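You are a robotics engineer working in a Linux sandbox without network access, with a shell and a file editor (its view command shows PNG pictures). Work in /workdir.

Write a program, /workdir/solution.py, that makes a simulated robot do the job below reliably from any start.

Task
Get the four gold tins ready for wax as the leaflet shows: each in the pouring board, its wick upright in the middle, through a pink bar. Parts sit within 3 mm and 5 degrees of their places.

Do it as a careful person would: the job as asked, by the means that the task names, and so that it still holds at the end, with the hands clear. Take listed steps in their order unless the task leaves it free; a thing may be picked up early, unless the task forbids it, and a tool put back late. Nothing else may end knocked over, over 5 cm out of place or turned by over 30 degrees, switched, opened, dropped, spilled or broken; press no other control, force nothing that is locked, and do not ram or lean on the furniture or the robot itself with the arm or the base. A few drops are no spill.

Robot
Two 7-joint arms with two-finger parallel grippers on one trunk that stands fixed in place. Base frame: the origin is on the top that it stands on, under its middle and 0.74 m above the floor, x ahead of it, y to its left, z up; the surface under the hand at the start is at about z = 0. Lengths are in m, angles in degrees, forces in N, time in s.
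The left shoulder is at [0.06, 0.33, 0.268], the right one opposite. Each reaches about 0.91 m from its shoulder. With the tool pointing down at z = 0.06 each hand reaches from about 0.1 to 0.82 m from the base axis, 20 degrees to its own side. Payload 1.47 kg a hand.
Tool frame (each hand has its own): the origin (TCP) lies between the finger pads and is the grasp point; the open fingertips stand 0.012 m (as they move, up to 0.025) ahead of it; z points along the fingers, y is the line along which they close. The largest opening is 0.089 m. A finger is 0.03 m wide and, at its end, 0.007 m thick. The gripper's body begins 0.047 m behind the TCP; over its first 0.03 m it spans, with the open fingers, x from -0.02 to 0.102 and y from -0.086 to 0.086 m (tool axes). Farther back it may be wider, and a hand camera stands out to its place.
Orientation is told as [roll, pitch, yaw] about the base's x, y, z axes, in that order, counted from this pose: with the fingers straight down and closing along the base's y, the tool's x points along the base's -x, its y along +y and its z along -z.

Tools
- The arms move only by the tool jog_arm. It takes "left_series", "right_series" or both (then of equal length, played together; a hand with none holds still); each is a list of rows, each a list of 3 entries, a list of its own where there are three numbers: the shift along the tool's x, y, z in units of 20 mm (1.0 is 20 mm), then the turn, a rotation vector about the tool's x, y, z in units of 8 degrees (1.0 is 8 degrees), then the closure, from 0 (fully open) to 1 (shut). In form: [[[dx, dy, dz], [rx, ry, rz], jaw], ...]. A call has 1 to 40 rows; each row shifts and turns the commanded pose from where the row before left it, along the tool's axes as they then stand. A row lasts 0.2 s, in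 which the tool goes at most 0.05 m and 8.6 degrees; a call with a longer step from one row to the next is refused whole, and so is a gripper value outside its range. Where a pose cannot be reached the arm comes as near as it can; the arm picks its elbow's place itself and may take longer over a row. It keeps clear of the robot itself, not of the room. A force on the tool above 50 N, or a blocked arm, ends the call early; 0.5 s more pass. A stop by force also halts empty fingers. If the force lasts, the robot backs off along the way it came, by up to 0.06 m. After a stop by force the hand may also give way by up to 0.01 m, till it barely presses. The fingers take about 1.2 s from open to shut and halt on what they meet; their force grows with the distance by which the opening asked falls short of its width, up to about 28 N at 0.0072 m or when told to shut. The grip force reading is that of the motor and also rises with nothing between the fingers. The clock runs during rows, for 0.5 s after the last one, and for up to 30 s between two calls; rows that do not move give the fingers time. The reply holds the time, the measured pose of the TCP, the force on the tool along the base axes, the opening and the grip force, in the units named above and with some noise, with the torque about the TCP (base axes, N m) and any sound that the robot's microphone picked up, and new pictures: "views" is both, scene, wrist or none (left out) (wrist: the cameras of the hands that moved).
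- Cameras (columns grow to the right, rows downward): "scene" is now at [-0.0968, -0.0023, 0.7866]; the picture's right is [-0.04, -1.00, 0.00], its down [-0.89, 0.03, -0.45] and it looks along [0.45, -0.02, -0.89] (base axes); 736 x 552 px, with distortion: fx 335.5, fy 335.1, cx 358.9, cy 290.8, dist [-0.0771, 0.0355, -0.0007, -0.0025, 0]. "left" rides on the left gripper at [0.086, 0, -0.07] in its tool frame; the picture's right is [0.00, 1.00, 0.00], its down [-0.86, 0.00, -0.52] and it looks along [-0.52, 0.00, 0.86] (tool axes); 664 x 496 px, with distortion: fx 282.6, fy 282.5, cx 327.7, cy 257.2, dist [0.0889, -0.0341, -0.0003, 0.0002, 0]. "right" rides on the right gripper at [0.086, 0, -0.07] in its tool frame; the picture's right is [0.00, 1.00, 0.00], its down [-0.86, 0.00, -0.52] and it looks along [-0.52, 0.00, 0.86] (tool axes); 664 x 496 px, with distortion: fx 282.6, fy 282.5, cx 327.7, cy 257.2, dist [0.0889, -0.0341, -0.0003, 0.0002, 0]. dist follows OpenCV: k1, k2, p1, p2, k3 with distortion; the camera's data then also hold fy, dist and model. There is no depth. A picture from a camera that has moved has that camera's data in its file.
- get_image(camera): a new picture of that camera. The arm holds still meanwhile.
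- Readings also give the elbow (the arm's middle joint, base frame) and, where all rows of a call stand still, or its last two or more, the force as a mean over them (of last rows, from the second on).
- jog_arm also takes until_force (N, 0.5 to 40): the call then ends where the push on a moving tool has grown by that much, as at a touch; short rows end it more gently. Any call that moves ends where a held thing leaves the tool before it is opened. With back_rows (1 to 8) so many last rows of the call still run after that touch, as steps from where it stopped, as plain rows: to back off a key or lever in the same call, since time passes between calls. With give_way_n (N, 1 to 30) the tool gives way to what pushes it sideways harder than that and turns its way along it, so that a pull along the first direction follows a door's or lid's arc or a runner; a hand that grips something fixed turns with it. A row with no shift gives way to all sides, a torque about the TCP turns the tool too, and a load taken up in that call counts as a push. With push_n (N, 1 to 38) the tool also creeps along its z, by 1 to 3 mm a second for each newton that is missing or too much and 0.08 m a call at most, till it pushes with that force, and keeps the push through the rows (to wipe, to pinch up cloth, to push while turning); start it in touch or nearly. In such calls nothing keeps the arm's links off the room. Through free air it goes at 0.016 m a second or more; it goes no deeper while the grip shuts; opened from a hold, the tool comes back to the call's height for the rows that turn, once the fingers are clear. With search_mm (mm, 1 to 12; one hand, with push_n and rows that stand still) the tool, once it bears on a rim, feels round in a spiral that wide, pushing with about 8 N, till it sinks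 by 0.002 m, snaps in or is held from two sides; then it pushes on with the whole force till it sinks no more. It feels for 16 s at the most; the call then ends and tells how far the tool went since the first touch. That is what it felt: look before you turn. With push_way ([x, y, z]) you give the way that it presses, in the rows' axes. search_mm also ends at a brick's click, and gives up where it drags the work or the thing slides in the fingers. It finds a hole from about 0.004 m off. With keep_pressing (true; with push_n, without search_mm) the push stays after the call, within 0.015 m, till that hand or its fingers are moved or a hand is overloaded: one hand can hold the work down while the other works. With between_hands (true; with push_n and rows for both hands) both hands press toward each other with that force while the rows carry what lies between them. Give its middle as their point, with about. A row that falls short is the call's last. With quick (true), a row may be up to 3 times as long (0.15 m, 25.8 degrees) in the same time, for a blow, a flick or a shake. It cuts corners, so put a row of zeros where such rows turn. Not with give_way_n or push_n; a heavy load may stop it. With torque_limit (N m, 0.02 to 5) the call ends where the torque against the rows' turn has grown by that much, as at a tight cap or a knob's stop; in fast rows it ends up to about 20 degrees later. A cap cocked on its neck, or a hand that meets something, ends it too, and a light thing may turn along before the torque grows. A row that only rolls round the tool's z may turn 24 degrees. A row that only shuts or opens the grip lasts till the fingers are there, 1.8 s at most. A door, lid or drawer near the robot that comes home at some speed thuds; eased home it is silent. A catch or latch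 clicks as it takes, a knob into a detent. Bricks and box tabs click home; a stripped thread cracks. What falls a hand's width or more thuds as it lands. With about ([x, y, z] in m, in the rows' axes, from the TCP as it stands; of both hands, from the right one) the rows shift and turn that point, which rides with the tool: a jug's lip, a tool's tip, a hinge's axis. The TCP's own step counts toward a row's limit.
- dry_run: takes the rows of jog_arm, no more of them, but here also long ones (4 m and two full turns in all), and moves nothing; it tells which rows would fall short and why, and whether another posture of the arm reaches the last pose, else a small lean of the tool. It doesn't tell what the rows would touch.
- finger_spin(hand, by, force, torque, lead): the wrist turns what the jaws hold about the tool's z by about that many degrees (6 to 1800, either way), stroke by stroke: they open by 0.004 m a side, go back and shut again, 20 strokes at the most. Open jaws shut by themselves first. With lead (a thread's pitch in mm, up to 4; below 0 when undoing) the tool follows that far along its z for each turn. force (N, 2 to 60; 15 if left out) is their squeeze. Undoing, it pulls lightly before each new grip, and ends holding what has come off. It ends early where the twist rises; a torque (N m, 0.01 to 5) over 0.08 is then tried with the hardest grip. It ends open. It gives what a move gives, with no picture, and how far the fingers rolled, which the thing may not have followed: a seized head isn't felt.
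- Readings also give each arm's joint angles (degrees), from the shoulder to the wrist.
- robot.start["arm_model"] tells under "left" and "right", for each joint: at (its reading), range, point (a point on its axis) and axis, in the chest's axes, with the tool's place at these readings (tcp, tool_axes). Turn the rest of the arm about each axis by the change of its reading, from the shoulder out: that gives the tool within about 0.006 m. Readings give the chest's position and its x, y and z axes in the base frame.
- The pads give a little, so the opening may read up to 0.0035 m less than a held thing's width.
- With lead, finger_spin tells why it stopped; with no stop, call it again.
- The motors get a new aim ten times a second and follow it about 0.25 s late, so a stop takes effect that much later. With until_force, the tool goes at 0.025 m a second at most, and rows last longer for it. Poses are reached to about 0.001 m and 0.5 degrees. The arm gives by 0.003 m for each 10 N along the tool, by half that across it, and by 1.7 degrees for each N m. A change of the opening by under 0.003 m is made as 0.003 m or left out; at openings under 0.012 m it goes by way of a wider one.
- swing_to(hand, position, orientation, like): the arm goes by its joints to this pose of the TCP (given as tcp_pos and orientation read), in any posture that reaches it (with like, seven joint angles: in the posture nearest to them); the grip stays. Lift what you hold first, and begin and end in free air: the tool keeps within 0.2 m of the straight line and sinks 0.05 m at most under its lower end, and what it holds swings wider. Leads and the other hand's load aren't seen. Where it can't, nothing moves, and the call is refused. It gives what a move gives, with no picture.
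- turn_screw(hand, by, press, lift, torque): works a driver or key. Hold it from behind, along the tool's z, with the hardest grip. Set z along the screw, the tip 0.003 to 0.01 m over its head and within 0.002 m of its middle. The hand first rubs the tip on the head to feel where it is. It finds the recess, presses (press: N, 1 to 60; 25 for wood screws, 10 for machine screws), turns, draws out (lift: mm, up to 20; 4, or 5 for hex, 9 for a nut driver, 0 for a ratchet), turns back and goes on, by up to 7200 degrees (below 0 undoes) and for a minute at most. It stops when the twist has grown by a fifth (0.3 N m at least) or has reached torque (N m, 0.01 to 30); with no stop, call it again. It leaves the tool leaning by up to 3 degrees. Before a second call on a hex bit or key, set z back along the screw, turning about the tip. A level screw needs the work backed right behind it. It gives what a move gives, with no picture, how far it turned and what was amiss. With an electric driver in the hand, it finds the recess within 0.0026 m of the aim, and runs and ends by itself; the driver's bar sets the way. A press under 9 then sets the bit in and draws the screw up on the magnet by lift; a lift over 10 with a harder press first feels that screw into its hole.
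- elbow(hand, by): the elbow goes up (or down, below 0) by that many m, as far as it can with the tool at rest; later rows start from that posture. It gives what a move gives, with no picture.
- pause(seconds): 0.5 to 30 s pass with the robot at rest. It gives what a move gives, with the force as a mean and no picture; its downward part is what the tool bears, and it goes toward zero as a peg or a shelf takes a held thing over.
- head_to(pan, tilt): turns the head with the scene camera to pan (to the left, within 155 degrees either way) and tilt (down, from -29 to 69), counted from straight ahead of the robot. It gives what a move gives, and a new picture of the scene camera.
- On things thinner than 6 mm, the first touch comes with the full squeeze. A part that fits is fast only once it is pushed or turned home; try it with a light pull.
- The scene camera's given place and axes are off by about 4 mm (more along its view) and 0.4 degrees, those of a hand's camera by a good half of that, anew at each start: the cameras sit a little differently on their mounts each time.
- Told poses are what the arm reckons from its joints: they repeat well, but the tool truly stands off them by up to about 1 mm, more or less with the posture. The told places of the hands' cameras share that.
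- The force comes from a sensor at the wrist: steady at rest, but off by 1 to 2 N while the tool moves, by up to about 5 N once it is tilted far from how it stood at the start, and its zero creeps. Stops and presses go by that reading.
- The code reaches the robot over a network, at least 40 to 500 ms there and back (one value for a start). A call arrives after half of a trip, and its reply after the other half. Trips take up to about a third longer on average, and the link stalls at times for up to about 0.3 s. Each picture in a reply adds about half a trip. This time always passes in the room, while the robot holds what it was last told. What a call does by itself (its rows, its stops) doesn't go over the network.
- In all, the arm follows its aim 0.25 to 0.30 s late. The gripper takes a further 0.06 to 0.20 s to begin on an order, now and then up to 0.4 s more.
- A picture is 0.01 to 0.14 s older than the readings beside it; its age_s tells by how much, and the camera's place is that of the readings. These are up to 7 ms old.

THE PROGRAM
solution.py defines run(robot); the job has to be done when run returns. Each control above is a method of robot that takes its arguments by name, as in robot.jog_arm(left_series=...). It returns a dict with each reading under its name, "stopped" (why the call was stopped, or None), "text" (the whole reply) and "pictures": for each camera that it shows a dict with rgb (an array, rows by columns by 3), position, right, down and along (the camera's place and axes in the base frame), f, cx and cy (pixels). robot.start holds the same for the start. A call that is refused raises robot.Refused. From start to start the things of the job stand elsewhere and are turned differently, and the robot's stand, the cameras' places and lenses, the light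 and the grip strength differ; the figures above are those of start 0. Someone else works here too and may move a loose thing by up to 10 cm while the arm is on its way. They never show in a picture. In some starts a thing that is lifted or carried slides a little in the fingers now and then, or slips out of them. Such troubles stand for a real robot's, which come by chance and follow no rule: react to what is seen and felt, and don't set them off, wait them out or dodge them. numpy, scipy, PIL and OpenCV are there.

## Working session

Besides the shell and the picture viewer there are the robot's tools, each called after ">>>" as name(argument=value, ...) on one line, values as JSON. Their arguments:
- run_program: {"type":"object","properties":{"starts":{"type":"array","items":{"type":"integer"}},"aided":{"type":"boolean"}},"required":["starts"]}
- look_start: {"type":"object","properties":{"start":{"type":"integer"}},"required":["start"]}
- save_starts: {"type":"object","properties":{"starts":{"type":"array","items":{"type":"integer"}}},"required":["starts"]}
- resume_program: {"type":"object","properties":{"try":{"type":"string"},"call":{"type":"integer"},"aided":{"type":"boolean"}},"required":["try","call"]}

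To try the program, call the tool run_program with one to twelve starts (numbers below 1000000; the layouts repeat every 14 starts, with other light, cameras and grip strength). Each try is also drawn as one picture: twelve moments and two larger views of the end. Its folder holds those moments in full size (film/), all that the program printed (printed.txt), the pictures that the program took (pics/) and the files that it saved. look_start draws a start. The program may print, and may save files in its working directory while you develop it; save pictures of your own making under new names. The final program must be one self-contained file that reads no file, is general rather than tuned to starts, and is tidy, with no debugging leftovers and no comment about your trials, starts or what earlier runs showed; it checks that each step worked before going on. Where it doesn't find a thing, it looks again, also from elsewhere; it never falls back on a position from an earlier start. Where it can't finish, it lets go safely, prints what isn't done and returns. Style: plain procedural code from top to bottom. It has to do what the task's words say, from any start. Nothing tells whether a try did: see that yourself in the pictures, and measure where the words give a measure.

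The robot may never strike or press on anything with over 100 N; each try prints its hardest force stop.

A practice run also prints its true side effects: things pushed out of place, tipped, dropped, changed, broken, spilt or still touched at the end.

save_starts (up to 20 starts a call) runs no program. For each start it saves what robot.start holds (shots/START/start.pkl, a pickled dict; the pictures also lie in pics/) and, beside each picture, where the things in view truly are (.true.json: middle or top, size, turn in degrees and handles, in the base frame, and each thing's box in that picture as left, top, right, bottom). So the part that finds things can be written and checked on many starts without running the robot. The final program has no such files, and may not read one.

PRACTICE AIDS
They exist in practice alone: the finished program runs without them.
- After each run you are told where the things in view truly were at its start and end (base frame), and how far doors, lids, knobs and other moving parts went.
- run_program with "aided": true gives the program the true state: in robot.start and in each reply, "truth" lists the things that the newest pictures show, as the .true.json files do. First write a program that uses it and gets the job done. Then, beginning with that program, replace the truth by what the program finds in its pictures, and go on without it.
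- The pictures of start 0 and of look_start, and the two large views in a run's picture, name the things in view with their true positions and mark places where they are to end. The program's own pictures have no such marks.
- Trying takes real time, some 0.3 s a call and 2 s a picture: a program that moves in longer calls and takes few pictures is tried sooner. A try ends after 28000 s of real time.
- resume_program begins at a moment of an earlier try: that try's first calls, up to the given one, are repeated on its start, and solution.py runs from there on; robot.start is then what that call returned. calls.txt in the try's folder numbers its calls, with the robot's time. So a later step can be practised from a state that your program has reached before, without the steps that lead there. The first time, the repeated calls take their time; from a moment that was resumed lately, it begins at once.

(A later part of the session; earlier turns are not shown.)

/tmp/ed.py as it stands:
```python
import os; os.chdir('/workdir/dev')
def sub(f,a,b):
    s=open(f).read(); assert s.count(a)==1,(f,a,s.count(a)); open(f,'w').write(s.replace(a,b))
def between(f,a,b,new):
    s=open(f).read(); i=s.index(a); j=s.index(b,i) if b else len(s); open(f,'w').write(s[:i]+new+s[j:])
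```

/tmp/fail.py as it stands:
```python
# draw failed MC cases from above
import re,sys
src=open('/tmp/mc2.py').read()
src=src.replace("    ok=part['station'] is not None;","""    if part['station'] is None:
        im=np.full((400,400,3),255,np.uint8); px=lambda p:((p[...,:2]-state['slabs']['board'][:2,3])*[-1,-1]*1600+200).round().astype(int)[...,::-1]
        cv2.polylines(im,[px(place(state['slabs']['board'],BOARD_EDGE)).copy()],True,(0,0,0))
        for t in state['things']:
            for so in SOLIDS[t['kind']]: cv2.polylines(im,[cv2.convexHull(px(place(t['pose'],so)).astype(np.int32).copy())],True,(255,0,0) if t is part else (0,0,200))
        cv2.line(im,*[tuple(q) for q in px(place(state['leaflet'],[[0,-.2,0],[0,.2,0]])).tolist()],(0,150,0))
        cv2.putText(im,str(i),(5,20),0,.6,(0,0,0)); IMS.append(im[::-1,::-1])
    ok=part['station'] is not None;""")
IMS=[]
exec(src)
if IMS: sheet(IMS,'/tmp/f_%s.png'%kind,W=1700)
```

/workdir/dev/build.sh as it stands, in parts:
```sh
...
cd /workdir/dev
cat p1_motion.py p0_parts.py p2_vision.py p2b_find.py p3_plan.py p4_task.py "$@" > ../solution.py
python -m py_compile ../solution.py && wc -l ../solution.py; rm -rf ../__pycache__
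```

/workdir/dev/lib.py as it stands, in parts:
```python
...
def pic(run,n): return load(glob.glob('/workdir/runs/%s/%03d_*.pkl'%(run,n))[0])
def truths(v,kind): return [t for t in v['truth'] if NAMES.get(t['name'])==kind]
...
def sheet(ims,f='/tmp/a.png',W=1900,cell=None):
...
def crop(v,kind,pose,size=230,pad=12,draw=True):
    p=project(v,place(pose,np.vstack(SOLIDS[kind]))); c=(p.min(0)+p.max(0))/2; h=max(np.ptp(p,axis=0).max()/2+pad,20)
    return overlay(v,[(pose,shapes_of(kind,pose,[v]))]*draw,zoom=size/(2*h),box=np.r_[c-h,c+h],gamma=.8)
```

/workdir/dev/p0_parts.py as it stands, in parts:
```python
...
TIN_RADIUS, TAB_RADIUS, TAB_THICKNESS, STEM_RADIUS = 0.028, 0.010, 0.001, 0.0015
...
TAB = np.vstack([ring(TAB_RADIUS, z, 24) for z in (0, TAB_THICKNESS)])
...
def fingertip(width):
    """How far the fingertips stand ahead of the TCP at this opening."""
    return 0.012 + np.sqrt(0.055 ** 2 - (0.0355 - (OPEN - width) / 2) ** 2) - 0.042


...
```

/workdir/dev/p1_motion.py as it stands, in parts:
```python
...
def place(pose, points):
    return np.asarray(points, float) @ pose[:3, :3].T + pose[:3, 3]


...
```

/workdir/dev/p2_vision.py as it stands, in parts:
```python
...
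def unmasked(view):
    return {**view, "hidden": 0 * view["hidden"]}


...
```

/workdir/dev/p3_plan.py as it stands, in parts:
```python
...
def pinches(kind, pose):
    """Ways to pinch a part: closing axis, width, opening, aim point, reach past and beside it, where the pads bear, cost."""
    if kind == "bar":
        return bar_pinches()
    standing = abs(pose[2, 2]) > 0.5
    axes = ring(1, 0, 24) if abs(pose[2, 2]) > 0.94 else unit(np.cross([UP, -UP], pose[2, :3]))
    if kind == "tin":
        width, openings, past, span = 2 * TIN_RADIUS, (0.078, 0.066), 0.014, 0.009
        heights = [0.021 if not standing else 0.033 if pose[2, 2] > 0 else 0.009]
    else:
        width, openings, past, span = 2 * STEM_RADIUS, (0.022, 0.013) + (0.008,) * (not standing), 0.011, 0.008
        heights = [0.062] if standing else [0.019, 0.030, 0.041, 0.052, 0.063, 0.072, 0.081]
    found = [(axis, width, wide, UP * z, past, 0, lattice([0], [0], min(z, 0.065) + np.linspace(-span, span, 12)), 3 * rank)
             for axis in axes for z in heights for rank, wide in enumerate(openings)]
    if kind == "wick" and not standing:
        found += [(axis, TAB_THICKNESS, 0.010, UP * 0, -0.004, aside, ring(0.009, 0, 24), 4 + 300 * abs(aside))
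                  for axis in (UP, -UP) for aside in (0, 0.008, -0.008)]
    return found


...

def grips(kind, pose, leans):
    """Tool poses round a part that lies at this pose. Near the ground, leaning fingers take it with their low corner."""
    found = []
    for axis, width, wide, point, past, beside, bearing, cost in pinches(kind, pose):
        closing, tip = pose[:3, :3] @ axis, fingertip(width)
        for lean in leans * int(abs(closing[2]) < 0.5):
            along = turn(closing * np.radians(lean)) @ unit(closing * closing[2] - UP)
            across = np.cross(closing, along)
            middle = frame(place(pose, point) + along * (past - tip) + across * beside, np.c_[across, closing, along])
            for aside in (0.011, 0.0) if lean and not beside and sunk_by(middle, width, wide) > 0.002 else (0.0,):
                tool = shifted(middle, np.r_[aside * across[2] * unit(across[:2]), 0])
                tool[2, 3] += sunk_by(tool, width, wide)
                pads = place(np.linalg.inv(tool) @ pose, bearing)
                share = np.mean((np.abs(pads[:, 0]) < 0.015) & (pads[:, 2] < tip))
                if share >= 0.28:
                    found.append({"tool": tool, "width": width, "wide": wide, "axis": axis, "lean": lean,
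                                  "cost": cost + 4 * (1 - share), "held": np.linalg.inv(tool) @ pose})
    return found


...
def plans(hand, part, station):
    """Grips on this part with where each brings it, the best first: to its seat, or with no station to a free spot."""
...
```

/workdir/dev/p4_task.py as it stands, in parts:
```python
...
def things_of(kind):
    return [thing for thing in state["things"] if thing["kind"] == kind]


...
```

```bash
cd /workdir/runs/019_start50; awk '$1>=250 && $1<=545' log.txt | grep -v "in_place\|unreach\|look_over\|board True\|refit tin\|genexpr" | cut -c1-200; grep -il "brok\|crack\|snap" *.txt
```

```text
 252   pic 42 right take
 252   refit wick True [0.79 0.97] seen 1.00 strain 0.4 at [357.8, -253.1, 42.3] tilt 0.6 err [-0.2, -0.1, -0.7] truetilt 0
 252 plan right wick [357.9, -252.8, 5.8] -> 0 cost 0.8 put 0.6 w 0.003/0.022 tilt 0/1 twist 63/70 cpu 0.8
 256   pic 43 right take
 256   refit wick True [0.48 0.93] seen 1.00 strain 0.1 at [358.0, -252.5, 42.1] tilt 0.3 err [0.0, 0.5, -0.9] truetilt 0
 258 take wick True 0.0029 pic 43
 263 INJECT wick [417.9, -72.9, 93.0]
 267 bring wick False [-8.2, -60.3, 55.6] 0.0
 273   pic 44 right review
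 286   found wick [0.92 0.65] score 0.74 seen 1.00 at [444.7, -46.6, 16.0] tilt 114.5 err [0.7, -0.6, 0.0] truetilt 115
 286 SEARCH 11 -> 12 pics 45 47 wick None at [444.7, -46.6, 16.0] tilt 114.5 err [0.7, -0.6, 0.0] truetilt 115
 286 plan right wick [422.4, -71.3, 31.1] -> 0 None cpu 0.3
 286 plan right wick [422.4, -71.3, 31.1] -> 1 None cpu 0.3
 286 plan right wick [422.4, -71.3, 31.1] -> 2 None cpu 0.3
 286 plan right wick [422.4, -71.3, 31.1] -> 3 None cpu 0.3
 286 plan right wick [422.4, -71.3, 31.1] -> None cost 58.5 put 53.2 w 0.003/0.022 tilt 10/34 twist 192/279 cpu 1.6
 286 MOVE right wick [444.7, -46.6, 16.0] tilt 114 -> None cost 58 w 3 lean 10/34
 297   pic 48 right take
 297   refit wick True [0.87 0.56] seen 1.00 strain 0.3 at [445.4, -45.8, 15.5] tilt 114.9 err [1.4, 0.2, -0.5] truetilt 115
 297 plan right wick [423.3, -70.4, 30.8] -> None cost 57.6 put 53.3 w 0.003/0.022 tilt 10/35 twist 192/280 cpu 1.5
 302   pic 49 right take
 302   refit wick True [0.77 0.59] seen 1.00 strain 0.6 at [443.9, -47.4, 14.3] tilt 115.0 err [-0.1, -1.4, -1.7] truetilt 115
 304 take wick True 0.0029 pic 49
 312   pic 50 right aim_again
 312   hold moved [0.0, 0.0, 0.0] [0. 0. 0.] at [321.1, -528.8, 32.0] tilt 90.3 err [0.1, 1.2, -0.0] truetilt 90
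 315 bring wick True [0.7, 0.3, -1.3] 0.0029
 321   pic 51 right review
 332   found wick [0.91 0.69] score 0.76 seen 1.00 at [320.1, -529.5, 5.8] tilt 95.9 err [-0.9, 0.5, -0.2] truetilt 97
 332 SEARCH 11 -> 12 pics 52 54 wick None at [320.1, -529.5, 5.8] tilt 95.9 err [-0.9, 0.5, -0.2] truetilt 97
 332 plan right wick [301.6, -252.7, 6.3] -> 0 cost 0.8 put 0.6 w 0.003/0.022 tilt 0/1 twist 57/55 cpu 0.7
 332 MOVE right wick [301.2, -253.1, 42.8] tilt 1 -> 0 cost 1 w 3 lean 0/1
 337   pic 55 right take
 337   refit wick True [0.87 0.94] seen 1.00 strain 0.3 at [301.6, -253.0, 42.4] tilt 1.4 err [-0.4, -0.0, -0.6] truetilt 0
 337 plan right wick [301.8, -252.2, 5.9] -> 0 cost 0.8 put 0.6 w 0.003/0.022 tilt 0/1 twist 60/55 cpu 0.8
 342   pic 56 right take
 342   refit wick True [0.8  0.92] seen 1.00 strain 0.2 at [302.0, -252.5, 41.9] tilt 1.3 err [0.0, 0.5, -1.1] truetilt 0
 344 take wick True 0.0029 pic 56
 348   pic 57 right aim_again
 348   hold moved [-0.3, -0.0, 0.0] [0. 0. 0.] at [383.2, -44.0, 110.0] tilt 0.0 err [0.2, 0.0, -0.0] truetilt 1
 353   stop right stopped in row 13 (right hand): the force on the tool changed by as much as was asked; the commanded pose now  [-0.1, -1.2, 2.9] [0.0, 0.0, 0.2]
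 353 bring wick True [-0.1, -1.2, -0.1] 0.0029
 357   pic 58 right inspect
 357   refit wick True [0.83 0.94] seen 1.00 strain 0.4 at [383.3, -45.4, 53.2] tilt 0.7 err [0.3, -0.4, 0.2] truetilt 0
 357   threaded 0 True
 357 inspect wick 0 True known at [383.3, -45.4, 53.2] tilt 0.7 err [0.3, -0.4, 0.2] truetilt 0 pic 58
 357 plan right wick [413.3, -252.4, 6.1] -> 1 cost 0.6 put 0.6 w 0.003/0.022 tilt 0/0 twist 77/77 cpu 0.8
 357 MOVE right wick [413.0, -252.2, 42.6] tilt 1 -> 1 cost 1 w 3 lean 0/0
 362   pic 59 right take
 362   refit wick True [0.65 0.96] seen 1.00 strain 0.4 at [414.0, -252.9, 42.2] tilt 0.4 err [0.0, 0.1, -0.8] truetilt 0
 362 plan right wick [414.1, -252.7, 5.7] -> 1 cost 0.6 put 0.6 w 0.003/0.022 tilt 0/0 twist 79/76 cpu 0.8
 366   pic 60 right take
 366   refit wick True [0.54 0.95] seen 1.00 strain 0.2 at [414.2, -252.5, 41.8] tilt 0.3 err [0.2, 0.5, -1.2] truetilt 0
 368 take wick True 0.0029 pic 60
 372   pic 61 right aim_again
 372   hold moved [-0.2, -0.0, -0.2] [0.  0.1 0. ] at [286.6, -54.7, 110.7] tilt 0.3 err [-0.4, 0.3, -0.3] truetilt 0
 376   stop right stopped in row 13 (right hand): the force on the tool changed by as much as was asked; the commanded pose now  [0.7, -0.1, 3.1] [0.0, -0.3, 0.0]
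 376 bring wick True [0.7, -0.1, 0.1] 0.0029
 381   pic 62 right inspect
 381   refit wick True [0.74 0.92] seen 1.00 strain 0.2 at [288.4, -56.2, 52.4] tilt 0.6 err [0.4, -0.2, -0.6] truetilt 0
 381   threaded 1 True
 381 inspect wick 1 True known at [288.4, -56.2, 52.4] tilt 0.6 err [0.4, -0.2, -0.6] truetilt 0 pic 62
 381 plan right wick [245.4, -252.8, 6.1] -> 2 cost 2.8 put 1.5 w 0.003/0.022 tilt 10/10 twist 162/159 cpu 0.8
 381 MOVE right wick [245.1, -253.1, 42.6] tilt 1 -> 2 cost 3 w 3 lean 10/10
 384   pic 63 right take
 384   refit wick True [0.48 0.93] seen 1.00 strain 0.3 at [245.4, -252.8, 42.2] tilt 0.2 err [-0.6, 0.2, -0.8] truetilt 0
 384 plan right wick [245.3, -252.7, 5.7] -> 2 cost 2.3 put 1.4 w 0.003/0.022 tilt 10/10 twist 162/159 cpu 0.8
 389   pic 64 right take
 389   refit wick True [0.72 0.89] seen 1.00 strain 0.6 at [244.5, -252.9, 41.0] tilt 0.8 err [-1.5, 0.1, -2.0] truetilt 0
 391 take wick True 0.0029 pic 64
 395   pic 65 right aim_again
 395   hold moved [-0.2, -0.1, 0.0] [-0.  -0.2  0.1] at [394.0, -139.9, 109.6] tilt 0.0 err [-1.0, -0.9, -1.4] truetilt 0
 400   stop right stopped in row 13 (right hand): the force on the tool changed by as much as was asked; the commanded pose now  [-0.5, -0.7, 3.2] [0.1, -0.2, 0.4]
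 400 bring wick True [-0.5, -0.7, 0.2] 0.0029
 403   pic 66 right inspect
 403   refit wick True [0.78 0.92] seen 1.00 strain 0.2 at [394.8, -140.4, 51.8] tilt 0.6 err [-0.2, -0.4, -1.2] truetilt 0
 403   threaded 2 True
 403 inspect wick 2 True known at [394.8, -140.4, 51.8] tilt 0.6 err [-0.2, -0.4, -1.2] truetilt 0 pic 66
 403 plan right wick [292.3, -552.8, 9.6] -> 3 None cpu 0.5
 403 plan right wick [292.3, -552.8, 9.6] -> None cost 19.2 put 10.0 w 0.003/0.022 tilt 38/58 twist 236/283 cpu 2.0
 403 MOVE right wick [320.1, -529.5, 5.8] tilt 96 -> None cost 19 w 3 lean 38/58
 410   pic 67 right take
 410   refit wick True [0.87 0.87] seen 1.00 strain 0.3 at [318.5, -530.8, 5.3] tilt 95.4 err [-2.5, -0.8, -0.7] truetilt 97
 410 plan right wick [290.6, -554.1, 8.7] -> None cost 18.4 put 15.4 w 0.003/0.022 tilt 20/60 twist 246/285 cpu 2.0
 416   pic 68 right take
 416   refit wick True [0.86 0.89] seen 1.00 strain 0.1 at [319.0, -530.7, 5.1] tilt 95.7 err [-2.0, -0.7, -0.9] truetilt 97
 420 take wick False 0.0216 pic 68
 420 plan right wick [290.6, -554.1, 8.7] -> 3 None cpu 0.4
 420 plan right wick [290.6, -554.1, 8.7] -> None cost 19.2 put 16.7 w 0.003/0.022 tilt 20/60 twist 247/289 cpu 1.9
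 420 MOVE right wick [318.5, -530.8, 5.3] tilt 95 -> None cost 19 w 3 lean 20/60
 424   pic 69 right take
 424   refit wick True [0.59 0.44] seen 1.00 strain 0.5 at [319.9, -531.9, 4.3] tilt 94.7 err [-1.1, -0.9, -0.7] truetilt 97
 424 plan right wick [292.3, -555.6, 7.3] -> None cost 19.3 put 16.2 w 0.003/0.022 tilt 20/60 twist 248/289 cpu 1.9
 429   pic 70 right take
 429   refit wick True [0.58 0.47] seen 1.00 strain 0.2 at [318.6, -533.1, 4.2] tilt 95.2 err [-2.4, -2.1, -0.8] truetilt 97
 433 take wick False 0.0223 pic 70
 433 plan right wick [292.3, -555.6, 7.3] -> 3 None cpu 0.4
 433 plan right wick [292.3, -555.6, 7.3] -> None cost 19.7 put 9.8 w 0.003/0.022 tilt 38/57 twist 234/291 cpu 1.8
 433 MOVE right wick [319.9, -531.9, 4.3] tilt 95 -> None cost 20 w 3 lean 38/57
 438   pic 71 right take
 438   refit wick True [0.53 0.38] seen 1.00 strain 0.3 at [317.5, -533.8, 4.4] tilt 94.9 err [-4.5, -2.8, -0.6] truetilt 97
 438 plan right wick [289.2, -556.6, 7.5] -> None cost 19.6 put 9.8 w 0.003/0.022 tilt 38/57 twist 233/291 cpu 1.9
 443   pic 72 right take
 443   refit wick True [0.66 0.36] seen 1.00 strain 0.6 at [312.8, -536.6, 4.9] tilt 94.9 err [-9.2, -5.6, -0.1] truetilt 97
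 444 take wick False 0.0223 pic 72
 444 plan right wick [289.2, -556.6, 7.5] -> 3 None cpu 0.5
 444 plan right wick [289.2, -556.6, 7.5] -> None cost 48.2 put 47.9 w 0.003/0.022 tilt 0/5 twist 253/267 cpu 1.9
 444 MOVE right wick [317.5, -533.8, 4.4] tilt 95 -> None cost 48 w 3 lean 0/5
 449   pic 73 right take
 449   refit wick True [0.57 0.43] seen 0.96 strain 0.4 at [320.4, -532.1, 4.0] tilt 95.0 err [-1.6, -1.1, -1.0] truetilt 97
 449 plan right wick [292.9, -555.9, 7.2] -> None cost 22.8 put 7.4 w 0.003/0.022 tilt 60/35 twist 50/97 cpu 1.8
 459   pic 74 right take
 459   refit wick True [0.55 0.44] seen 1.00 strain 0.1 at [321.3, -530.9, 3.8] tilt 95.3 err [-0.7, 0.1, -1.2] truetilt 97
 459 plan right wick [294.5, -555.4, 7.2] -> None cost 19.9 put 9.2 w 0.003/0.022 tilt 52/28 twist 53/93 cpu 2.0
 465   pic 75 right take
 465   refit wick False [0.44 0.46] seen 1.00 strain 0.1 at [321.6, -530.8, 3.7] tilt 95.2 err [-0.4, 0.2, -1.3] truetilt 97
 466 take wick False 0.0223 pic 75
 466 plan right wick [294.5, -555.4, 7.2] -> 3 None cpu 0.5
 466 plan right wick [294.5, -555.4, 7.2] -> None cost 19.8 put 9.2 w 0.003/0.022 tilt 52/28 twist 53/93 cpu 2.0
 466 MOVE right wick [321.3, -530.9, 3.8] tilt 95 -> None cost 20 w 3 lean 52/28
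 470   pic 76 right take
 470   refit wick True [0.57 0.4 ] seen 1.00 strain 0.1 at [320.5, -531.9, 3.6] tilt 95.6 err [-1.5, -0.9, -1.4] truetilt 97
 470 plan right wick [293.7, -556.4, 7.1] -> None cost 20.0 put 8.7 w 0.003/0.022 tilt 52/44 twist 52/104 cpu 1.9
 476   pic 77 right take
 476   refit wick True [0.55 0.44] seen 1.00 strain 0.1 at [320.3, -532.1, 3.3] tilt 95.7 err [-1.7, -1.1, -1.7] truetilt 97
 477 take wick True 0.0019 pic 77
 482   pic 78 right aim_again
 482   hold moved [-0.2, -0.0, -0.2] [-0.   0.4  0.1] at [259.9, -549.7, 56.6] tilt 0.3 err [0.9, 0.3, -0.4] truetilt 1
 485   stop right stopped in row 5 (right hand): the force on the tool changed by as much as was asked; the commanded pose now l [0.4, 0.3, 2.4] [-0.4, 0.1, -0.1]
 485 bring wick True [0.4, 0.3, -0.6] 0.0019
 499   pic 79 right review
 499   refit wick True [0.79 0.88] seen 0.90 strain 0.3 at [382.6, -45.2, 51.6] tilt 0.9 err [-0.4, -0.2, -1.4] truetilt 0
 499   threaded 0 True
 499   refit wick True [0.9  0.93] seen 1.00 strain 0.2 at [287.8, -57.2, 52.8] tilt 0.5 err [-0.2, -1.2, -0.2] truetilt 0
 499   threaded 1 True
 499   refit wick True [0.84 0.86] seen 0.90 strain 0.4 at [394.5, -140.6, 51.4] tilt 0.5 err [-0.5, -0.6, -1.6] truetilt 0
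 499   threaded 2 True
 510   found wick [0.83 0.47] score 0.92 seen 1.00 at [258.7, -550.8, 36.2] tilt 0.1 err [-0.3, -0.8, -0.8] truetilt 0
 510 SEARCH 11 -> 12 pics 80 82 wick None at [258.7, -550.8, 36.2] tilt 0.1 err [-0.3, -0.8, -0.8] truetilt 0
 510 plan right wick [258.7, -550.8, -0.3] -> 3 cost 0.6 put 0.6 w 0.003/0.022 tilt 0/0 twist 123/120 cpu 0.8
 510 MOVE right wick [258.7, -550.8, 36.2] tilt 0 -> 3 cost 1 w 3 lean 0/0
 513   pic 83 right take
 513   refit wick True [0.74 0.45] seen 1.00 strain 0.3 at [258.5, -551.4, 35.8] tilt 0.6 err [-0.5, -1.4, -1.2] truetilt 0
 513 plan right wick [258.7, -551.0, -0.7] -> 3 cost 0.6 put 0.6 w 0.003/0.022 tilt 0/1 twist 125/120 cpu 0.7
 518   pic 84 right take
 518   refit wick True [0.69 0.56] seen 1.00 strain 0.3 at [258.7, -549.6, 35.2] tilt 1.0 err [-0.3, 0.4, -1.8] truetilt 0
 520 take wick True 0.0019 pic 84
 525   pic 85 right aim_again
 525   hold moved [0.0, 0.0, 0.0] [0. 0. 0.] at [300.3, -150.5, 107.8] tilt 0.1 err [0.3, -1.5, -1.2] truetilt 0
 530   stop right stopped in row 13 (right hand): the force on the tool changed by as much as was asked; the commanded pose now  [0.2, 0.3, 2.4] [0.3, -0.5, 0.4]
 530 bring wick True [0.2, 0.3, -0.6] 0.0019
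 534   pic 86 right inspect
 534   refit wick True [0.64 0.7 ] seen 1.00 strain 0.3 at [299.5, -151.2, 51.9] tilt 1.1 err [0.5, -1.2, -1.1] truetilt 0
 534   threaded 3 True
 534 inspect wick 3 True known at [299.5, -151.2, 51.9] tilt 1.1 err [0.5, -1.2, -1.1] truetilt 0 pic 86
 536   pic 87 right review
 536   refit wick True [0.86 0.96] seen 1.00 strain 0.1 at [382.9, -46.1, 52.2] tilt 0.9 err [-0.1, -1.1, -0.8] truetilt 0
 536   threaded 0 True
 536   refit wick True [0.8  0.85] seen 0.85 strain 0.2 at [288.3, -57.0, 52.6] tilt 1.2 err [0.3, -1.0, -0.4] truetilt 0
 536   threaded 1 True
 536   refit wick True [0.62 0.96] seen 1.00 strain 0.7 at [394.2, -142.1, 52.6] tilt 1.8 err [-0.8, -2.1, -0.4] truetilt 0
 536   threaded 2 True
 536   refit wick True [0.77 0.6 ] seen 0.96 strain 0.3 at [300.4, -150.8, 52.1] tilt 0.4 err [1.4, -0.8, -0.9] truetilt 0
 536   threaded 3 True
 536 plan right bar [364.5, -303.1, 6.4] -> 0 cost 7.2 put 1.1 w 0.071/0.080 tilt 0/3 twist 101/144 cpu 0.4
 536 MOVE right bar [364.6, -303.5, 14.2] tilt 3 -> 0 cost 7 w 71 lean 0/3
 540   pic 88 right take
 540   refit bar True [0.94] seen 1.00 strain 0.1 at [364.3, -304.6, 13.9] tilt 2.6 err [-0.7, -0.6, -0.1] truetilt 0 dyaw 0.3
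 540 plan right bar [364.2, -304.3, 6.2] -> 0 cost 6.8 put 1.1 w 0.071/0.080 tilt 0/2 twist 101/144 cpu 0.4
 544   pic 89 right take
 544   refit bar True [0.85] seen 1.00 strain 0.6 at [364.6, -304.8, 14.0] tilt 1.2 err [-0.4, -0.8, -0.0] truetilt 0 dyaw -0.4
```

```bash
cd /workdir/dev; python /tmp/acc.py 016 017 018 019
```

```text
016_start42 121_right bar 2 [ 2.3  0.8  1.   0.   2.2  1.   1.   0.1  1.6 -0.4  1.6 -0.2  0.8  1.2 30.4 71.4]
017_start46 042_right wick 0 [ 0.7  2.3  0.   1.  -2.1  1.3 -1.   0.3  0.6  1.8 -1.6  1.1  0.   0.5  0.5  3. ]
017_start46 082_right bar 2 [-2.7  1.3 -2.   0.  -2.7  1.3 -2.   0.   1.7  1.5  1.7  1.5 -4.3 -0.1 31.1 71.4]
017_start46 088_right bar 3 [ 5.3  3.7  5.   3.  -5.3 -3.7 -5.  -3.   5.   4.4 -5.  -4.4  0.3 -0.7 22.5 71.4]
019_start50 105_right bar 0 [ 2.   1.7  2.   1.  -1.4  2.2 -0.8  2.1  0.9  2.4 -2.2  1.2  1.1 -0.7  0.2 17. ]Traceback (most recent call last):
  File "/tmp/acc.py", line 9, in <module>
    tb=[t for t in e['truth'] if t['name']=='pouring board'][0]
       ~~~~~~~~~~~~~~~~~~~~~~~~~~~~~~~~~~~~~~~~~~~~~~~~~~~~~^^^
IndexError: list index out of range
```

```bash
cd /workdir/dev; cat > /tmp/t10.py <<'E'
exec(open('/workdir/dev/lib.py').read())
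ims=[]
for n in (67,68,69,70,77,83):
    v=pic('019_start50',n); w=min([t for t in things_of('wick') if t['station'] is None],key=lambda t:t['pose'][1,3])
    ims.append(crop(unmasked(v),'wick',w['pose'],600,pad=25,draw=False)); print(n,[t for t in truths(v,'wick') if t['centre'][1]<-.5],v['read']['right_gripper_width'],v['read']['right_wrist_force'])
sheet(ims)
E
python /tmp/t10.py; grep -n " 4[12][0-9]\.[0-9] s" /workdir/runs/019_start50/calls.txt | tr '\n' ';'
```

```text
67 [{'name': 'waxed wick', 'centre': [0.321, -0.53, 0.006], 'size': [0.02, 0.02, 0.073], 'yaw': -49.0, 'tilt': 97, 'foot_top_z': [-0.011, 0.022]}] 0.0216 [0.6, 0.0, -0.9]
68 [{'name': 'waxed wick', 'centre': [0.321, -0.53, 0.006], 'size': [0.02, 0.02, 0.073], 'yaw': -49.0, 'tilt': 97, 'foot_top_z': [-0.011, 0.022]}] 0.0216 [0.6, -0.1, -0.6]
69 [{'name': 'waxed wick', 'centre': [0.321, -0.531, 0.005], 'size': [0.02, 0.02, 0.073], 'yaw': -48.0, 'tilt': 97, 'foot_top_z': [-0.01, 0.021]}] 0.0216 [0.8, -0.2, -0.6]
70 [{'name': 'waxed wick', 'centre': [0.321, -0.531, 0.005], 'size': [0.02, 0.02, 0.073], 'yaw': -48.0, 'tilt': 97, 'foot_top_z': [-0.01, 0.021]}] 0.0216 [0.5, -0.3, -0.7]
77 [{'name': 'waxed wick', 'centre': [0.322, -0.531, 0.005], 'size': [0.02, 0.02, 0.073], 'yaw': -48.0, 'tilt': 97, 'foot_top_z': [-0.01, 0.021]}] 0.0223 [0.4, -0.2, -0.8]
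83 [{'name': 'waxed wick', 'centre': [0.259, -0.55, 0.037], 'size': [0.02, 0.02, 0.073], 'yaw': -92.0, 'tilt': 0, 'foot_top_z': [0.0, 0.073]}] 0.0216 [0.5, -0.2, -0.3]
273:273 412.0 s dry_run;274:274 413.2 s jog_arm;275:275 415.8 s jog_arm;276:276 415.9 s get_image;277:277 417.2 s jog_arm;278:278 418.7 s jog_arm;279:279 419.7 s jog_arm;280:280 422.2 s dry_run;281:281 423.8 s jog_arm;282:282 423.9 s get_image;283:283 425.9 s dry_run;284:284 426.8 s jog_arm;285:285 429.4 s jog_arm;286:286 429.4 s get_image;
```

View /tmp/a.png

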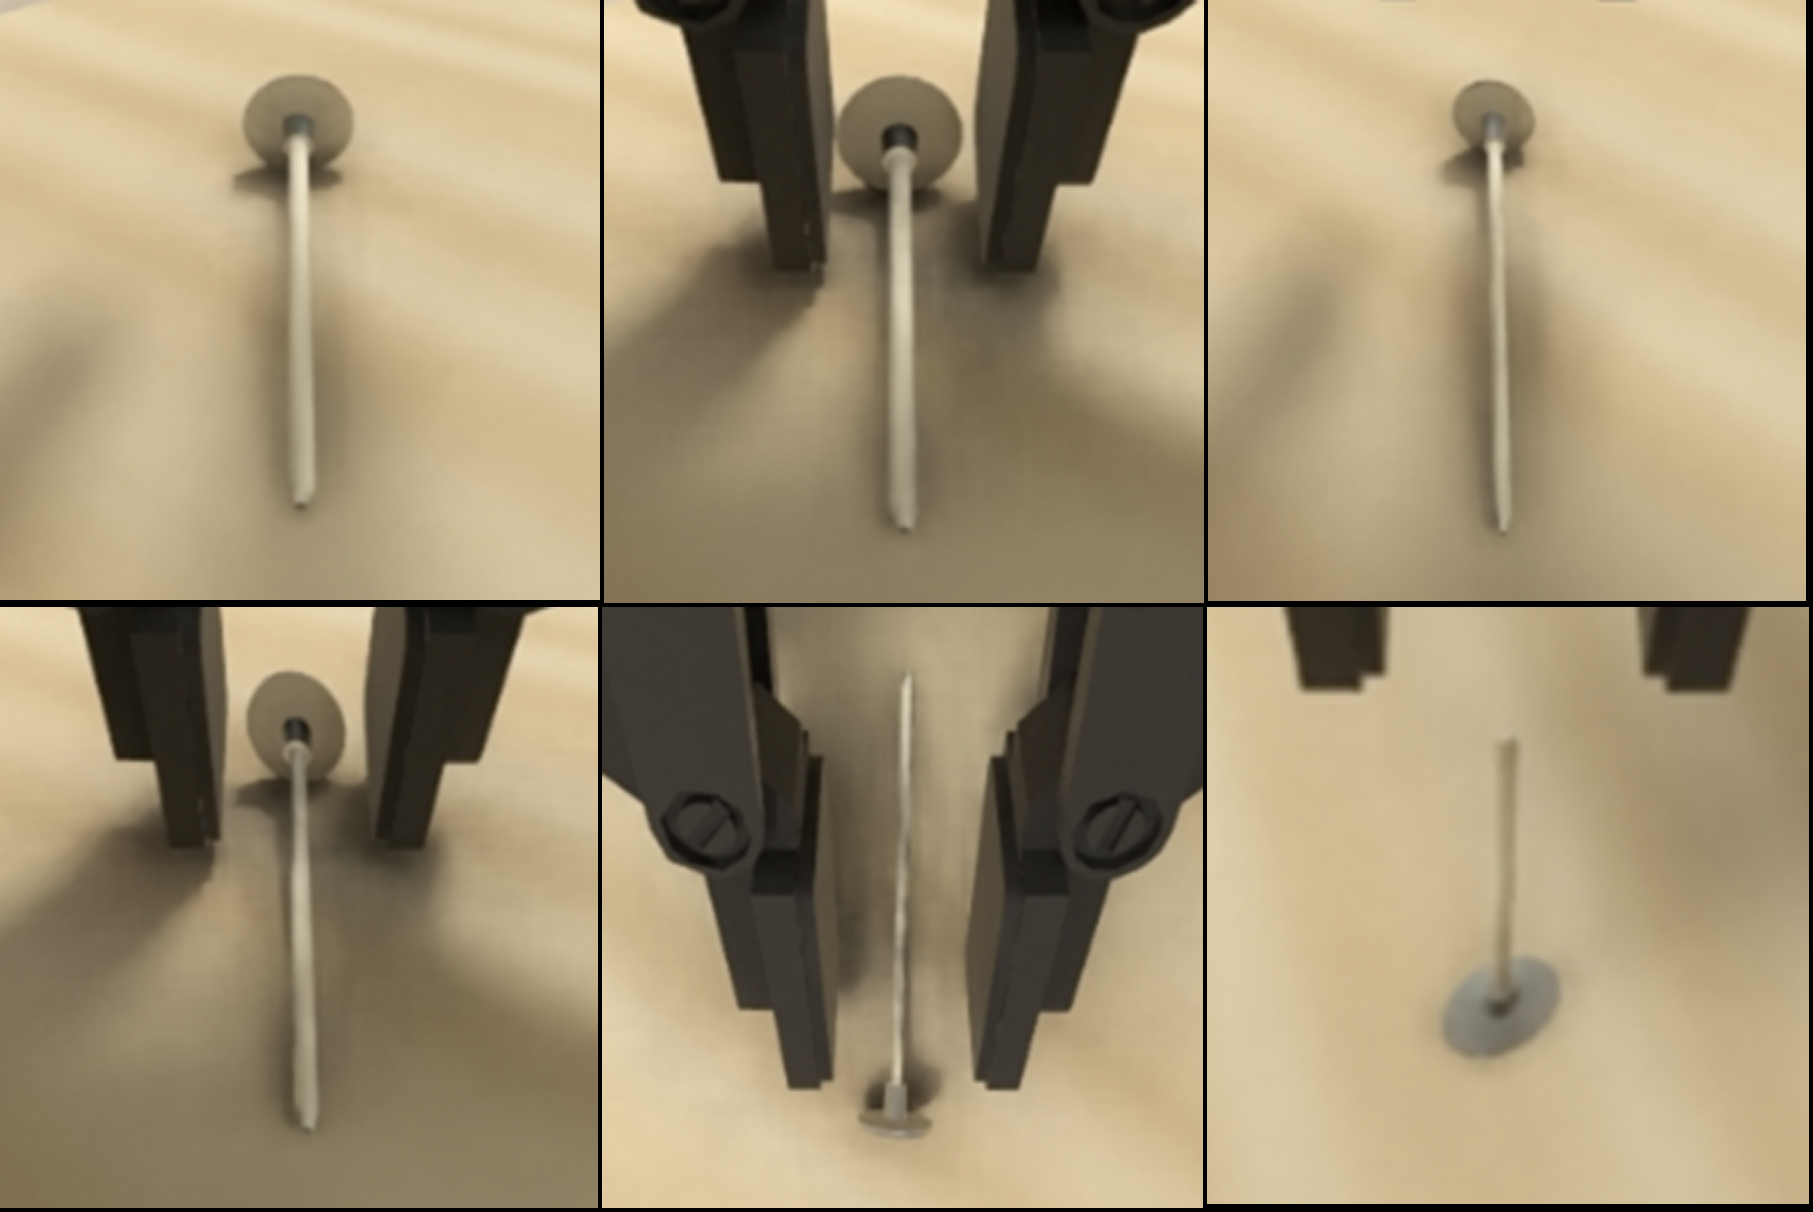

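```bash
cd /workdir/dev; cat > /tmp/e.py <<'E'
exec(open('/tmp/ed.py').read())
f='p3_plan.py'
sub(f,'''                if share >= 0.28:
''','''                if share >= 0.28 and not (width == 2 * STEM_RADIUS and catches_tab(tool, pose)):
''')
sub(f,'''def grips(kind, pose, leans):''','''def catches_tab(tool, pose):
    """Whether fingers that shut on a wick's stem might meet the rim of its tab, which would buckle."""
    rim = place(np.linalg.inv(tool) @ pose, TAB)
    return ((np.abs(rim[:, 0]) < 0.021) & (rim[:, 2] < fingertip(0) + 0.005)).any()


def grips(kind, pose, leans):''')
sub(f,"[0.019, 0.030, 0.041, 0.052, 0.063, 0.072, 0.081]","[0.023, 0.032, 0.041, 0.052, 0.063, 0.072, 0.081]")
s=open('/tmp/acc.py').read().replace("        tb=[t for t in e['truth'] if t['name']=='pouring board'][0]\n","        tb=[t for t in e['truth'] if t['name']=='pouring board']\n        if not tb or st is None: continue\n        tb=tb[0]\n"); open('/tmp/acc.py','w').write(s)
E
python /tmp/e.py; cat > /tmp/t11.py <<'E'
exec(open('/workdir/dev/lib.py').read())
v=pic('019_start50',68); w=min([t for t in things_of('wick') if t['station'] is None],key=lambda t:t['pose'][1,3])
print(catches_tab(v['tool'],w['pose']), place(np.linalg.inv(v['tool'])@w['pose'],TAB)[:24:3]*1000, fingertip(0))
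for g in plans('right',w,None)[:5]: print(g['cost'],g['lean'],g['held'][:3,3]*1000)
E
python /tmp/t11.py; python /tmp/acc.py 016 017 018 019; python /tmp/fail.py wick 30 2>&1 | tail -5
```

```text
True [[-12.73   6.31  34.68]
 [-12.28  -1.12  36.45]
 [-13.27  -7.66  32.6 ]
 [-15.13  -9.48  25.41]
 [-16.76  -5.51  19.07]
 [-17.21   1.92  17.31]
 [-16.22   8.46  21.15]
 [-14.36  10.28  28.35]] 0.024275132427291228
18.58999499464084 -20 [-23.62   0.    30.74]
19.163247560966234 -38 [-20.33   0.    42.77]
19.261717754478976 -20 [-32.04   0.    33.8 ]
19.495076624418473 -38 [-18.61   0.    41.43]
19.5011851696676 -38 [-25.67   0.    46.94]
016_start42 121_right bar 2 [ 2.3  0.8  1.   0.   2.2  1.   1.   0.1  1.6 -0.4  1.6 -0.2  0.8  1.2 30.4 71.4]
017_start46 042_right wick 0 [ 0.7  2.3  0.   1.  -2.1  1.3 -1.   0.3  0.6  1.8 -1.6  1.1  0.   0.5  0.5  3. ]
017_start46 082_right bar 2 [-2.7  1.3 -2.   0.  -2.7  1.3 -2.   0.   1.7  1.5  1.7  1.5 -4.3 -0.1 31.1 71.4]
017_start46 088_right bar 3 [ 5.3  3.7  5.   3.  -5.3 -3.7 -5.  -3.   5.   4.4 -5.  -4.4  0.3 -0.7 22.5 71.4]
019_start50 105_right bar 0 [ 2.   1.7  2.   1.  -1.4  2.2 -0.8  2.1  0.9  2.4 -2.2  1.2  1.1 -0.7  0.2 17. ]
         p-pocket   p-tin  | tool: p-pocket  p-tin | p-goal  tool p-goal | goal-pocket
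tin 44 mean [ 0.1  0.   0.   0.  -0.1  0.2  0.   0.   0.  -0.2 -0.1  0.   0.1  0.2  4.9 56. ]
         sd [0.8 0.7 0.  0.  0.7 0.7 0.  0.  0.7 0.5 0.7 0.6 0.4 0.6 7.2 0. ]
   dist pocket [0.8 1.6 1.7] tin [0. 0. 0.]
wick 42 mean [ 0.1  0.  -0.2 -0.2  0.3  0.   0.2 -0.1  0.2 -0.1  0.5  0.  -0.1  0.1  7.5  3. ]
         sd [ 0.7  1.1  0.7  0.8  1.1  0.7  0.8  0.6  0.8  1.   1.   0.6  0.5  0.6 10.8  0. ]
   dist pocket [1.  2.  2.4] tin [1.  1.4 1.4]
bar 39 mean [ 0.7  0.5  0.4  0.1  0.2  0.3  0.   0.   0.7  0.2  0.3 -0.  -0.1  0.3  7.6 65.8]
         sd [ 1.2  0.8  1.3  0.8  1.4  0.9  1.3  0.8  0.9  1.   1.2  0.9  0.9  0.6 10.3 16.5]
   dist pocket [1.  2.4 6.5] tin [1.  2.  5.8]
FAIL 2  9 n0 [ 20. -23.  28.] yaw    8 tilt  97 
wick ok 29 of 30 steps [ 0  0  6 23] 217s
```

```bash
cd /workdir/runs; (awk '$1>=390 && $1<=475' 019_start51/log.txt; echo; awk '$1>=382 && $1<=425' 019_start49/log.txt; echo; awk '$1>=52 && $1<=63' 019_start52/log.txt; echo;  awk '$1>=315 && $1<=345' 019_start52/log.txt) | grep -v "in_place\|look_over\|board True\|genexpr\|None cpu" | cut -c1-210
```

```text
 390   found bar [0.82] score 0.00 seen 0.89 at [335.5, -136.7, 29.6] tilt 177.3 err [0.5, 0.3, -0.4] truetilt 180 dyaw -0.2
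 390 SEARCH 11 -> 12 pics 63 65 bar None at [335.5, -136.7, 29.6] tilt 177.3 err [0.5, 0.3, -0.4] truetilt 180 dyaw -0.2
 390 plan right bar [335.2, -136.6, 37.3] -> None cost 76.2 put 68.0 w 0.071/0.089 tilt 20/58 twist 317/299 cpu 1.7
 390 MOVE right bar [335.5, -136.7, 29.6] tilt 177 -> None cost 76 w 71 lean 20/58
 404   pic 66 right take
 404   refit bar True [0.88] seen 0.78 strain 0.1 at [335.1, -136.7, 29.8] tilt 177.6 err [0.1, 0.3, -0.2] truetilt 180 dyaw -0.6
 404 plan right bar [334.8, -136.7, 37.5] -> None cost 76.1 put 68.1 w 0.071/0.089 tilt 20/57 twist 317/299 cpu 1.6
 409   pic 67 right take
 409   refit bar False [0.63] seen 0.22 strain 0.1 at [335.0, -136.6, 29.8] tilt 177.8 err [-0.0, 0.4, -0.2] truetilt 180 dyaw -1.3
 411 take bar False 0.0888 pic 67
 411 plan right bar [334.8, -136.7, 37.5] -> None cost 84.1 put 68.1 w 0.071/0.089 tilt 20/57 twist 317/299 cpu 1.7
 411 MOVE right bar [335.1, -136.7, 29.8] tilt 178 -> None cost 84 w 71 lean 20/57
 416   pic 68 right take
 416   refit bar True [0.86] seen 0.77 strain 0.2 at [335.1, -136.8, 29.8] tilt 178.0 err [0.1, 0.2, -0.2] truetilt 180 dyaw -0.2
 416 plan right bar [334.8, -136.8, 37.6] -> None cost 84.0 put 67.9 w 0.071/0.089 tilt 20/57 twist 317/312 cpu 1.6
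 421   pic 69 right take
 421   refit bar False [0.66] seen 0.23 strain 0.1 at [334.9, -136.3, 29.7] tilt 178.2 err [-0.1, 0.7, -0.3] truetilt 180 dyaw -0.8
 422 take bar False 0.0888 pic 69
 422 plan right bar [334.8, -136.8, 37.6] -> None cost 85.1 put 80.1 w 0.071/0.089 tilt 0/2 twist 148/141 cpu 1.7
 422 MOVE right bar [335.1, -136.8, 29.8] tilt 178 -> None cost 85 w 71 lean 0/2
 433   pic 70 right take
 433   refit bar True [0.69] seen 0.67 strain 0.3 at [335.8, -136.7, 30.4] tilt 178.0 err [0.8, 0.3, 0.4] truetilt 180 dyaw -0.1
 433 plan right bar [335.5, -136.7, 38.2] -> None cost 82.9 put 80.1 w 0.071/0.089 tilt 0/2 twist 148/141 cpu 1.6
 438   pic 71 right take
 438   refit bar False [0.81] seen 0.32 strain 0.2 at [335.7, -136.9, 30.1] tilt 178.1 err [0.7, 0.1, 0.1] truetilt 180 dyaw -0.3
 440 take bar False 0.0888 pic 71
 440 plan right bar [335.5, -136.7, 38.2] -> None cost 90.9 put 80.1 w 0.071/0.089 tilt 0/2 twist 148/141 cpu 1.5
 440 MOVE right bar [335.8, -136.7, 30.4] tilt 178 -> None cost 91 w 71 lean 0/2
 444   pic 72 right take
 444   refit bar True [0.69] seen 0.67 strain 0.0 at [336.2, -136.6, 30.5] tilt 177.9 err [1.2, 0.4, 0.5] truetilt 180 dyaw -0.3
 444 plan right bar [335.9, -136.6, 38.3] -> None cost 90.9 put 80.1 w 0.071/0.089 tilt 0/2 twist 148/141 cpu 1.5
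 450   pic 73 right take
 450   refit bar False [0.81] seen 0.32 strain 0.2 at [335.5, -136.9, 30.1] tilt 178.1 err [0.5, 0.1, 0.1] truetilt 180 dyaw -0.2
 451 take bar False 0.0888 pic 73
 451 plan right bar [335.9, -136.6, 38.3] -> None cost 93.0 put 80.7 w 0.071/0.089 tilt 10/8 twist 324/296 cpu 1.6
 451 MOVE right bar [336.2, -136.6, 30.5] tilt 178 -> None cost 93 w 71 lean 10/8
 461   pic 74 right take
 461   refit bar True [0.86] seen 1.00 strain 0.1 at [335.2, -136.6, 30.3] tilt 178.0 err [0.2, 0.4, 0.3] truetilt 180 dyaw -0.6
 461 plan right bar [334.9, -136.6, 38.1] -> None cost 90.6 put 82.1 w 0.071/0.089 tilt 10/12 twist 331/308 cpu 1.6
 465   pic 75 right take
 465   refit bar True [0.89] seen 1.00 strain 0.0 at [334.9, -136.7, 30.3] tilt 178.1 err [-0.1, 0.3, 0.3] truetilt 180 dyaw -0.3
 465 plan right bar [334.6, -136.7, 38.0] -> None cost 90.2 put 82.1 w 0.071/0.089 tilt 10/12 twist 331/308 cpu 1.6
 470   pic 76 right take
 470   refit bar True [0.8] seen 1.00 strain 0.2 at [334.9, -136.8, 30.0] tilt 178.5 err [-0.1, 0.2, 0.0] truetilt 180 dyaw -0.7
 473 take bar True 0.072 pic 76

 382   found wick [0.94 0.85] score 0.87 seen 1.00 at [361.6, -120.5, 49.6] tilt 41.0 err [-0.4, 0.5, -0.4] truetilt 41
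 382 SEARCH 11 -> 12 pics 45 47 wick None at [361.6, -120.5, 49.6] tilt 41.0 err [-0.4, 0.5, -0.4] truetilt 41
 382 plan right wick [341.8, -134.0, 22.1] -> 2 cost 8.8 put 3.3 w 0.003/0.022 tilt 20/21 twist 180/185 cpu 0.2
 382 MOVE right wick [361.6, -120.5, 49.6] tilt 41 -> 2 cost 9 w 3 lean 20/21
 390   pic 48 right take
 390   refit wick True [0.64 0.89] seen 0.49 strain 0.1 at [361.2, -119.9, 49.6] tilt 41.4 err [-0.8, 1.1, -0.4] truetilt 41
 390 plan right wick [341.3, -133.6, 22.3] -> 2 cost 7.7 put 3.3 w 0.003/0.022 tilt 20/21 twist 180/185 cpu 0.2
 396   pic 49 right take
 396   refit wick False [0.64 0.  ] seen 0.38 strain 0.1 at [361.1, -121.0, 49.9] tilt 41.2 err [-0.9, 0.0, -0.1] truetilt 41
 398 take wick False 0.022 pic 49
 398 plan right wick [341.3, -133.6, 22.3] -> 2 cost 15.7 put 3.3 w 0.003/0.022 tilt 20/21 twist 180/185 cpu 0.2
 398 MOVE right wick [361.2, -119.9, 49.6] tilt 41 -> 2 cost 16 w 3 lean 20/21
 401   pic 50 right take
 401   refit wick True [0.63 0.97] seen 0.49 strain 0.1 at [361.5, -120.2, 49.7] tilt 41.2 err [-0.5, 0.8, -0.3] truetilt 41
 401 plan right wick [341.6, -133.8, 22.2] -> 2 cost 15.6 put 3.3 w 0.003/0.022 tilt 20/21 twist 180/185 cpu 0.2
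 407   pic 51 right take
 407   refit wick False [0.62 0.  ] seen 0.37 strain 0.2 at [363.0, -119.5, 49.4] tilt 41.4 err [1.0, 1.5, -0.6] truetilt 41
 409 take wick False 0.022 pic 51
 409 plan right wick [341.6, -133.8, 22.2] -> 2 cost 19.5 put 9.4 w 0.003/0.022 tilt 10/51 twist 179/264 cpu 0.2
 409 MOVE right wick [361.5, -120.2, 49.7] tilt 41 -> 2 cost 19 w 3 lean 10/51
 412   pic 52 right take
 412   refit wick True [0.99 0.85] seen 1.00 strain 0.2 at [361.7, -120.6, 49.7] tilt 40.7 err [-0.3, 0.4, -0.3] truetilt 41
 412 plan right wick [342.1, -134.1, 22.1] -> 2 cost 18.6 put 9.3 w 0.003/0.022 tilt 10/51 twist 180/264 cpu 0.2
 418   pic 53 right take
 418   refit wick True [0.64 0.97] seen 0.78 strain 0.3 at [361.6, -120.5, 49.9] tilt 41.3 err [-0.4, 0.5, -0.1] truetilt 41
 420 take wick True 0.0029 pic 53
 425   pic 54 right aim_again
 425   hold moved [0.0, 0.0, 0.0] [0. 0. 0.] at [345.1, -129.8, 110.0] tilt 0.2 err [0.1, 0.2, 0.0] truetilt 1

  57   found tin [0.81] score 0.00 seen 1.00 at [373.6, 273.6, 26.7] tilt 2.3 err [-0.4, 0.6, -0.3] truetilt 0
  57   found tin [0.86] score 0.00 seen 1.00 at [254.3, 321.4, 27.1] tilt 13.0 err [0.3, -0.6, 1.1] truetilt 12
  57   found tin [0.92] score 0.00 seen 0.81 at [258.5, 226.3, 27.8] tilt 0.7 err [-0.5, 0.3, 0.8] truetilt 0
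  57   found tin [0.88] score 0.00 seen 0.72 at [432.7, 168.0, 26.9] tilt 12.0 err [0.7, 0.0, 0.9] truetilt 13
  57 plan left tin [262.4, 163.7, -3.3] -> 2 cost 1.1 put 0.8 w 0.056/0.078 tilt 1/3 twist 308/308 cpu 0.7
  57 MOVE left tin [262.9, 162.4, 17.7] tilt 4 -> 2 cost 1 w 56 lean 1/3
  62   pic 10 left take
  62   refit tin False [0.16] seen 0.81 strain 1.5 at [267.6, 174.1, 16.9] tilt 3.7 err [8.6, -51.9, -10.1] truetilt 0
  62 take tin False 0.078 pic 10

 317   pic 51 right inspect
 317   refit wick True [0.77 0.93] seen 1.00 strain 0.3 at [402.5, -128.8, 53.1] tilt 0.8 err [0.5, -0.8, 0.1] truetilt 0
 317   threaded 0 True
 317 inspect wick 0 True known at [402.5, -128.8, 53.1] tilt 0.8 err [0.5, -0.8, 0.1] truetilt 0 pic 51
 317 plan right wick [364.5, -363.4, 6.1] -> 1 cost 0.7 put 0.6 w 0.003/0.022 tilt 0/0 twist 96/100 cpu 0.8
 317 MOVE right wick [364.6, -363.4, 42.6] tilt 0 -> 1 cost 1 w 3 lean 0/0
 321   pic 52 right take
 321   refit wick True [0.63 0.94] seen 1.00 strain 0.2 at [364.7, -362.7, 42.5] tilt 0.3 err [0.7, 0.3, -0.5] truetilt 0
 321 plan right wick [364.8, -362.6, 6.0] -> 1 cost 0.7 put 0.5 w 0.003/0.022 tilt 0/0 twist 97/100 cpu 0.7
 326   pic 53 right take
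 326   refit wick True [0.72 0.94] seen 1.00 strain 0.4 at [364.5, -362.8, 41.7] tilt 0.7 err [0.5, 0.2, -1.3] truetilt 0
 328 take wick True 0.0027 pic 53
 333   pic 54 right aim_again
 333   hold moved [0.0, 0.0, 0.0] [0. 0. 0.] at [313.2, -91.5, 109.6] tilt 0.1 err [-11.8, 7.5, 16.6] truetilt 2
 335   stop right stopped in row 3 (right hand): the force on the tool changed by as much as was asked; the commanded pose now l [0.2, -0.5, 56.9] [0.0, 0.1, 0.6]
 337   pic 55 right aim_again
 337   hold moved [-0.4, 0.2, -0.2] [-0.2 -0.6 -0. ] at [313.0, -91.5, 111.3] tilt 0.7 err [-16.0, 9.5, 16.3] truetilt 9
 340   stop right stopped in row 3 (right hand): the force on the tool changed by as much as was asked; the commanded pose now l [0.2, 0.6, 56.8] [0.0, -0.1, 1.0]
 341 SET ASIDE wick None [340.0, 50.0, 0.0]
 344   pic 56 right aim_again
 344   hold moved [0.0, 0.0, 0.0] [0. 0. 0.] at [339.5, 49.6, 55.6] tilt 0.1 err [-16.5, 8.6, 15.6] truetilt 10
```

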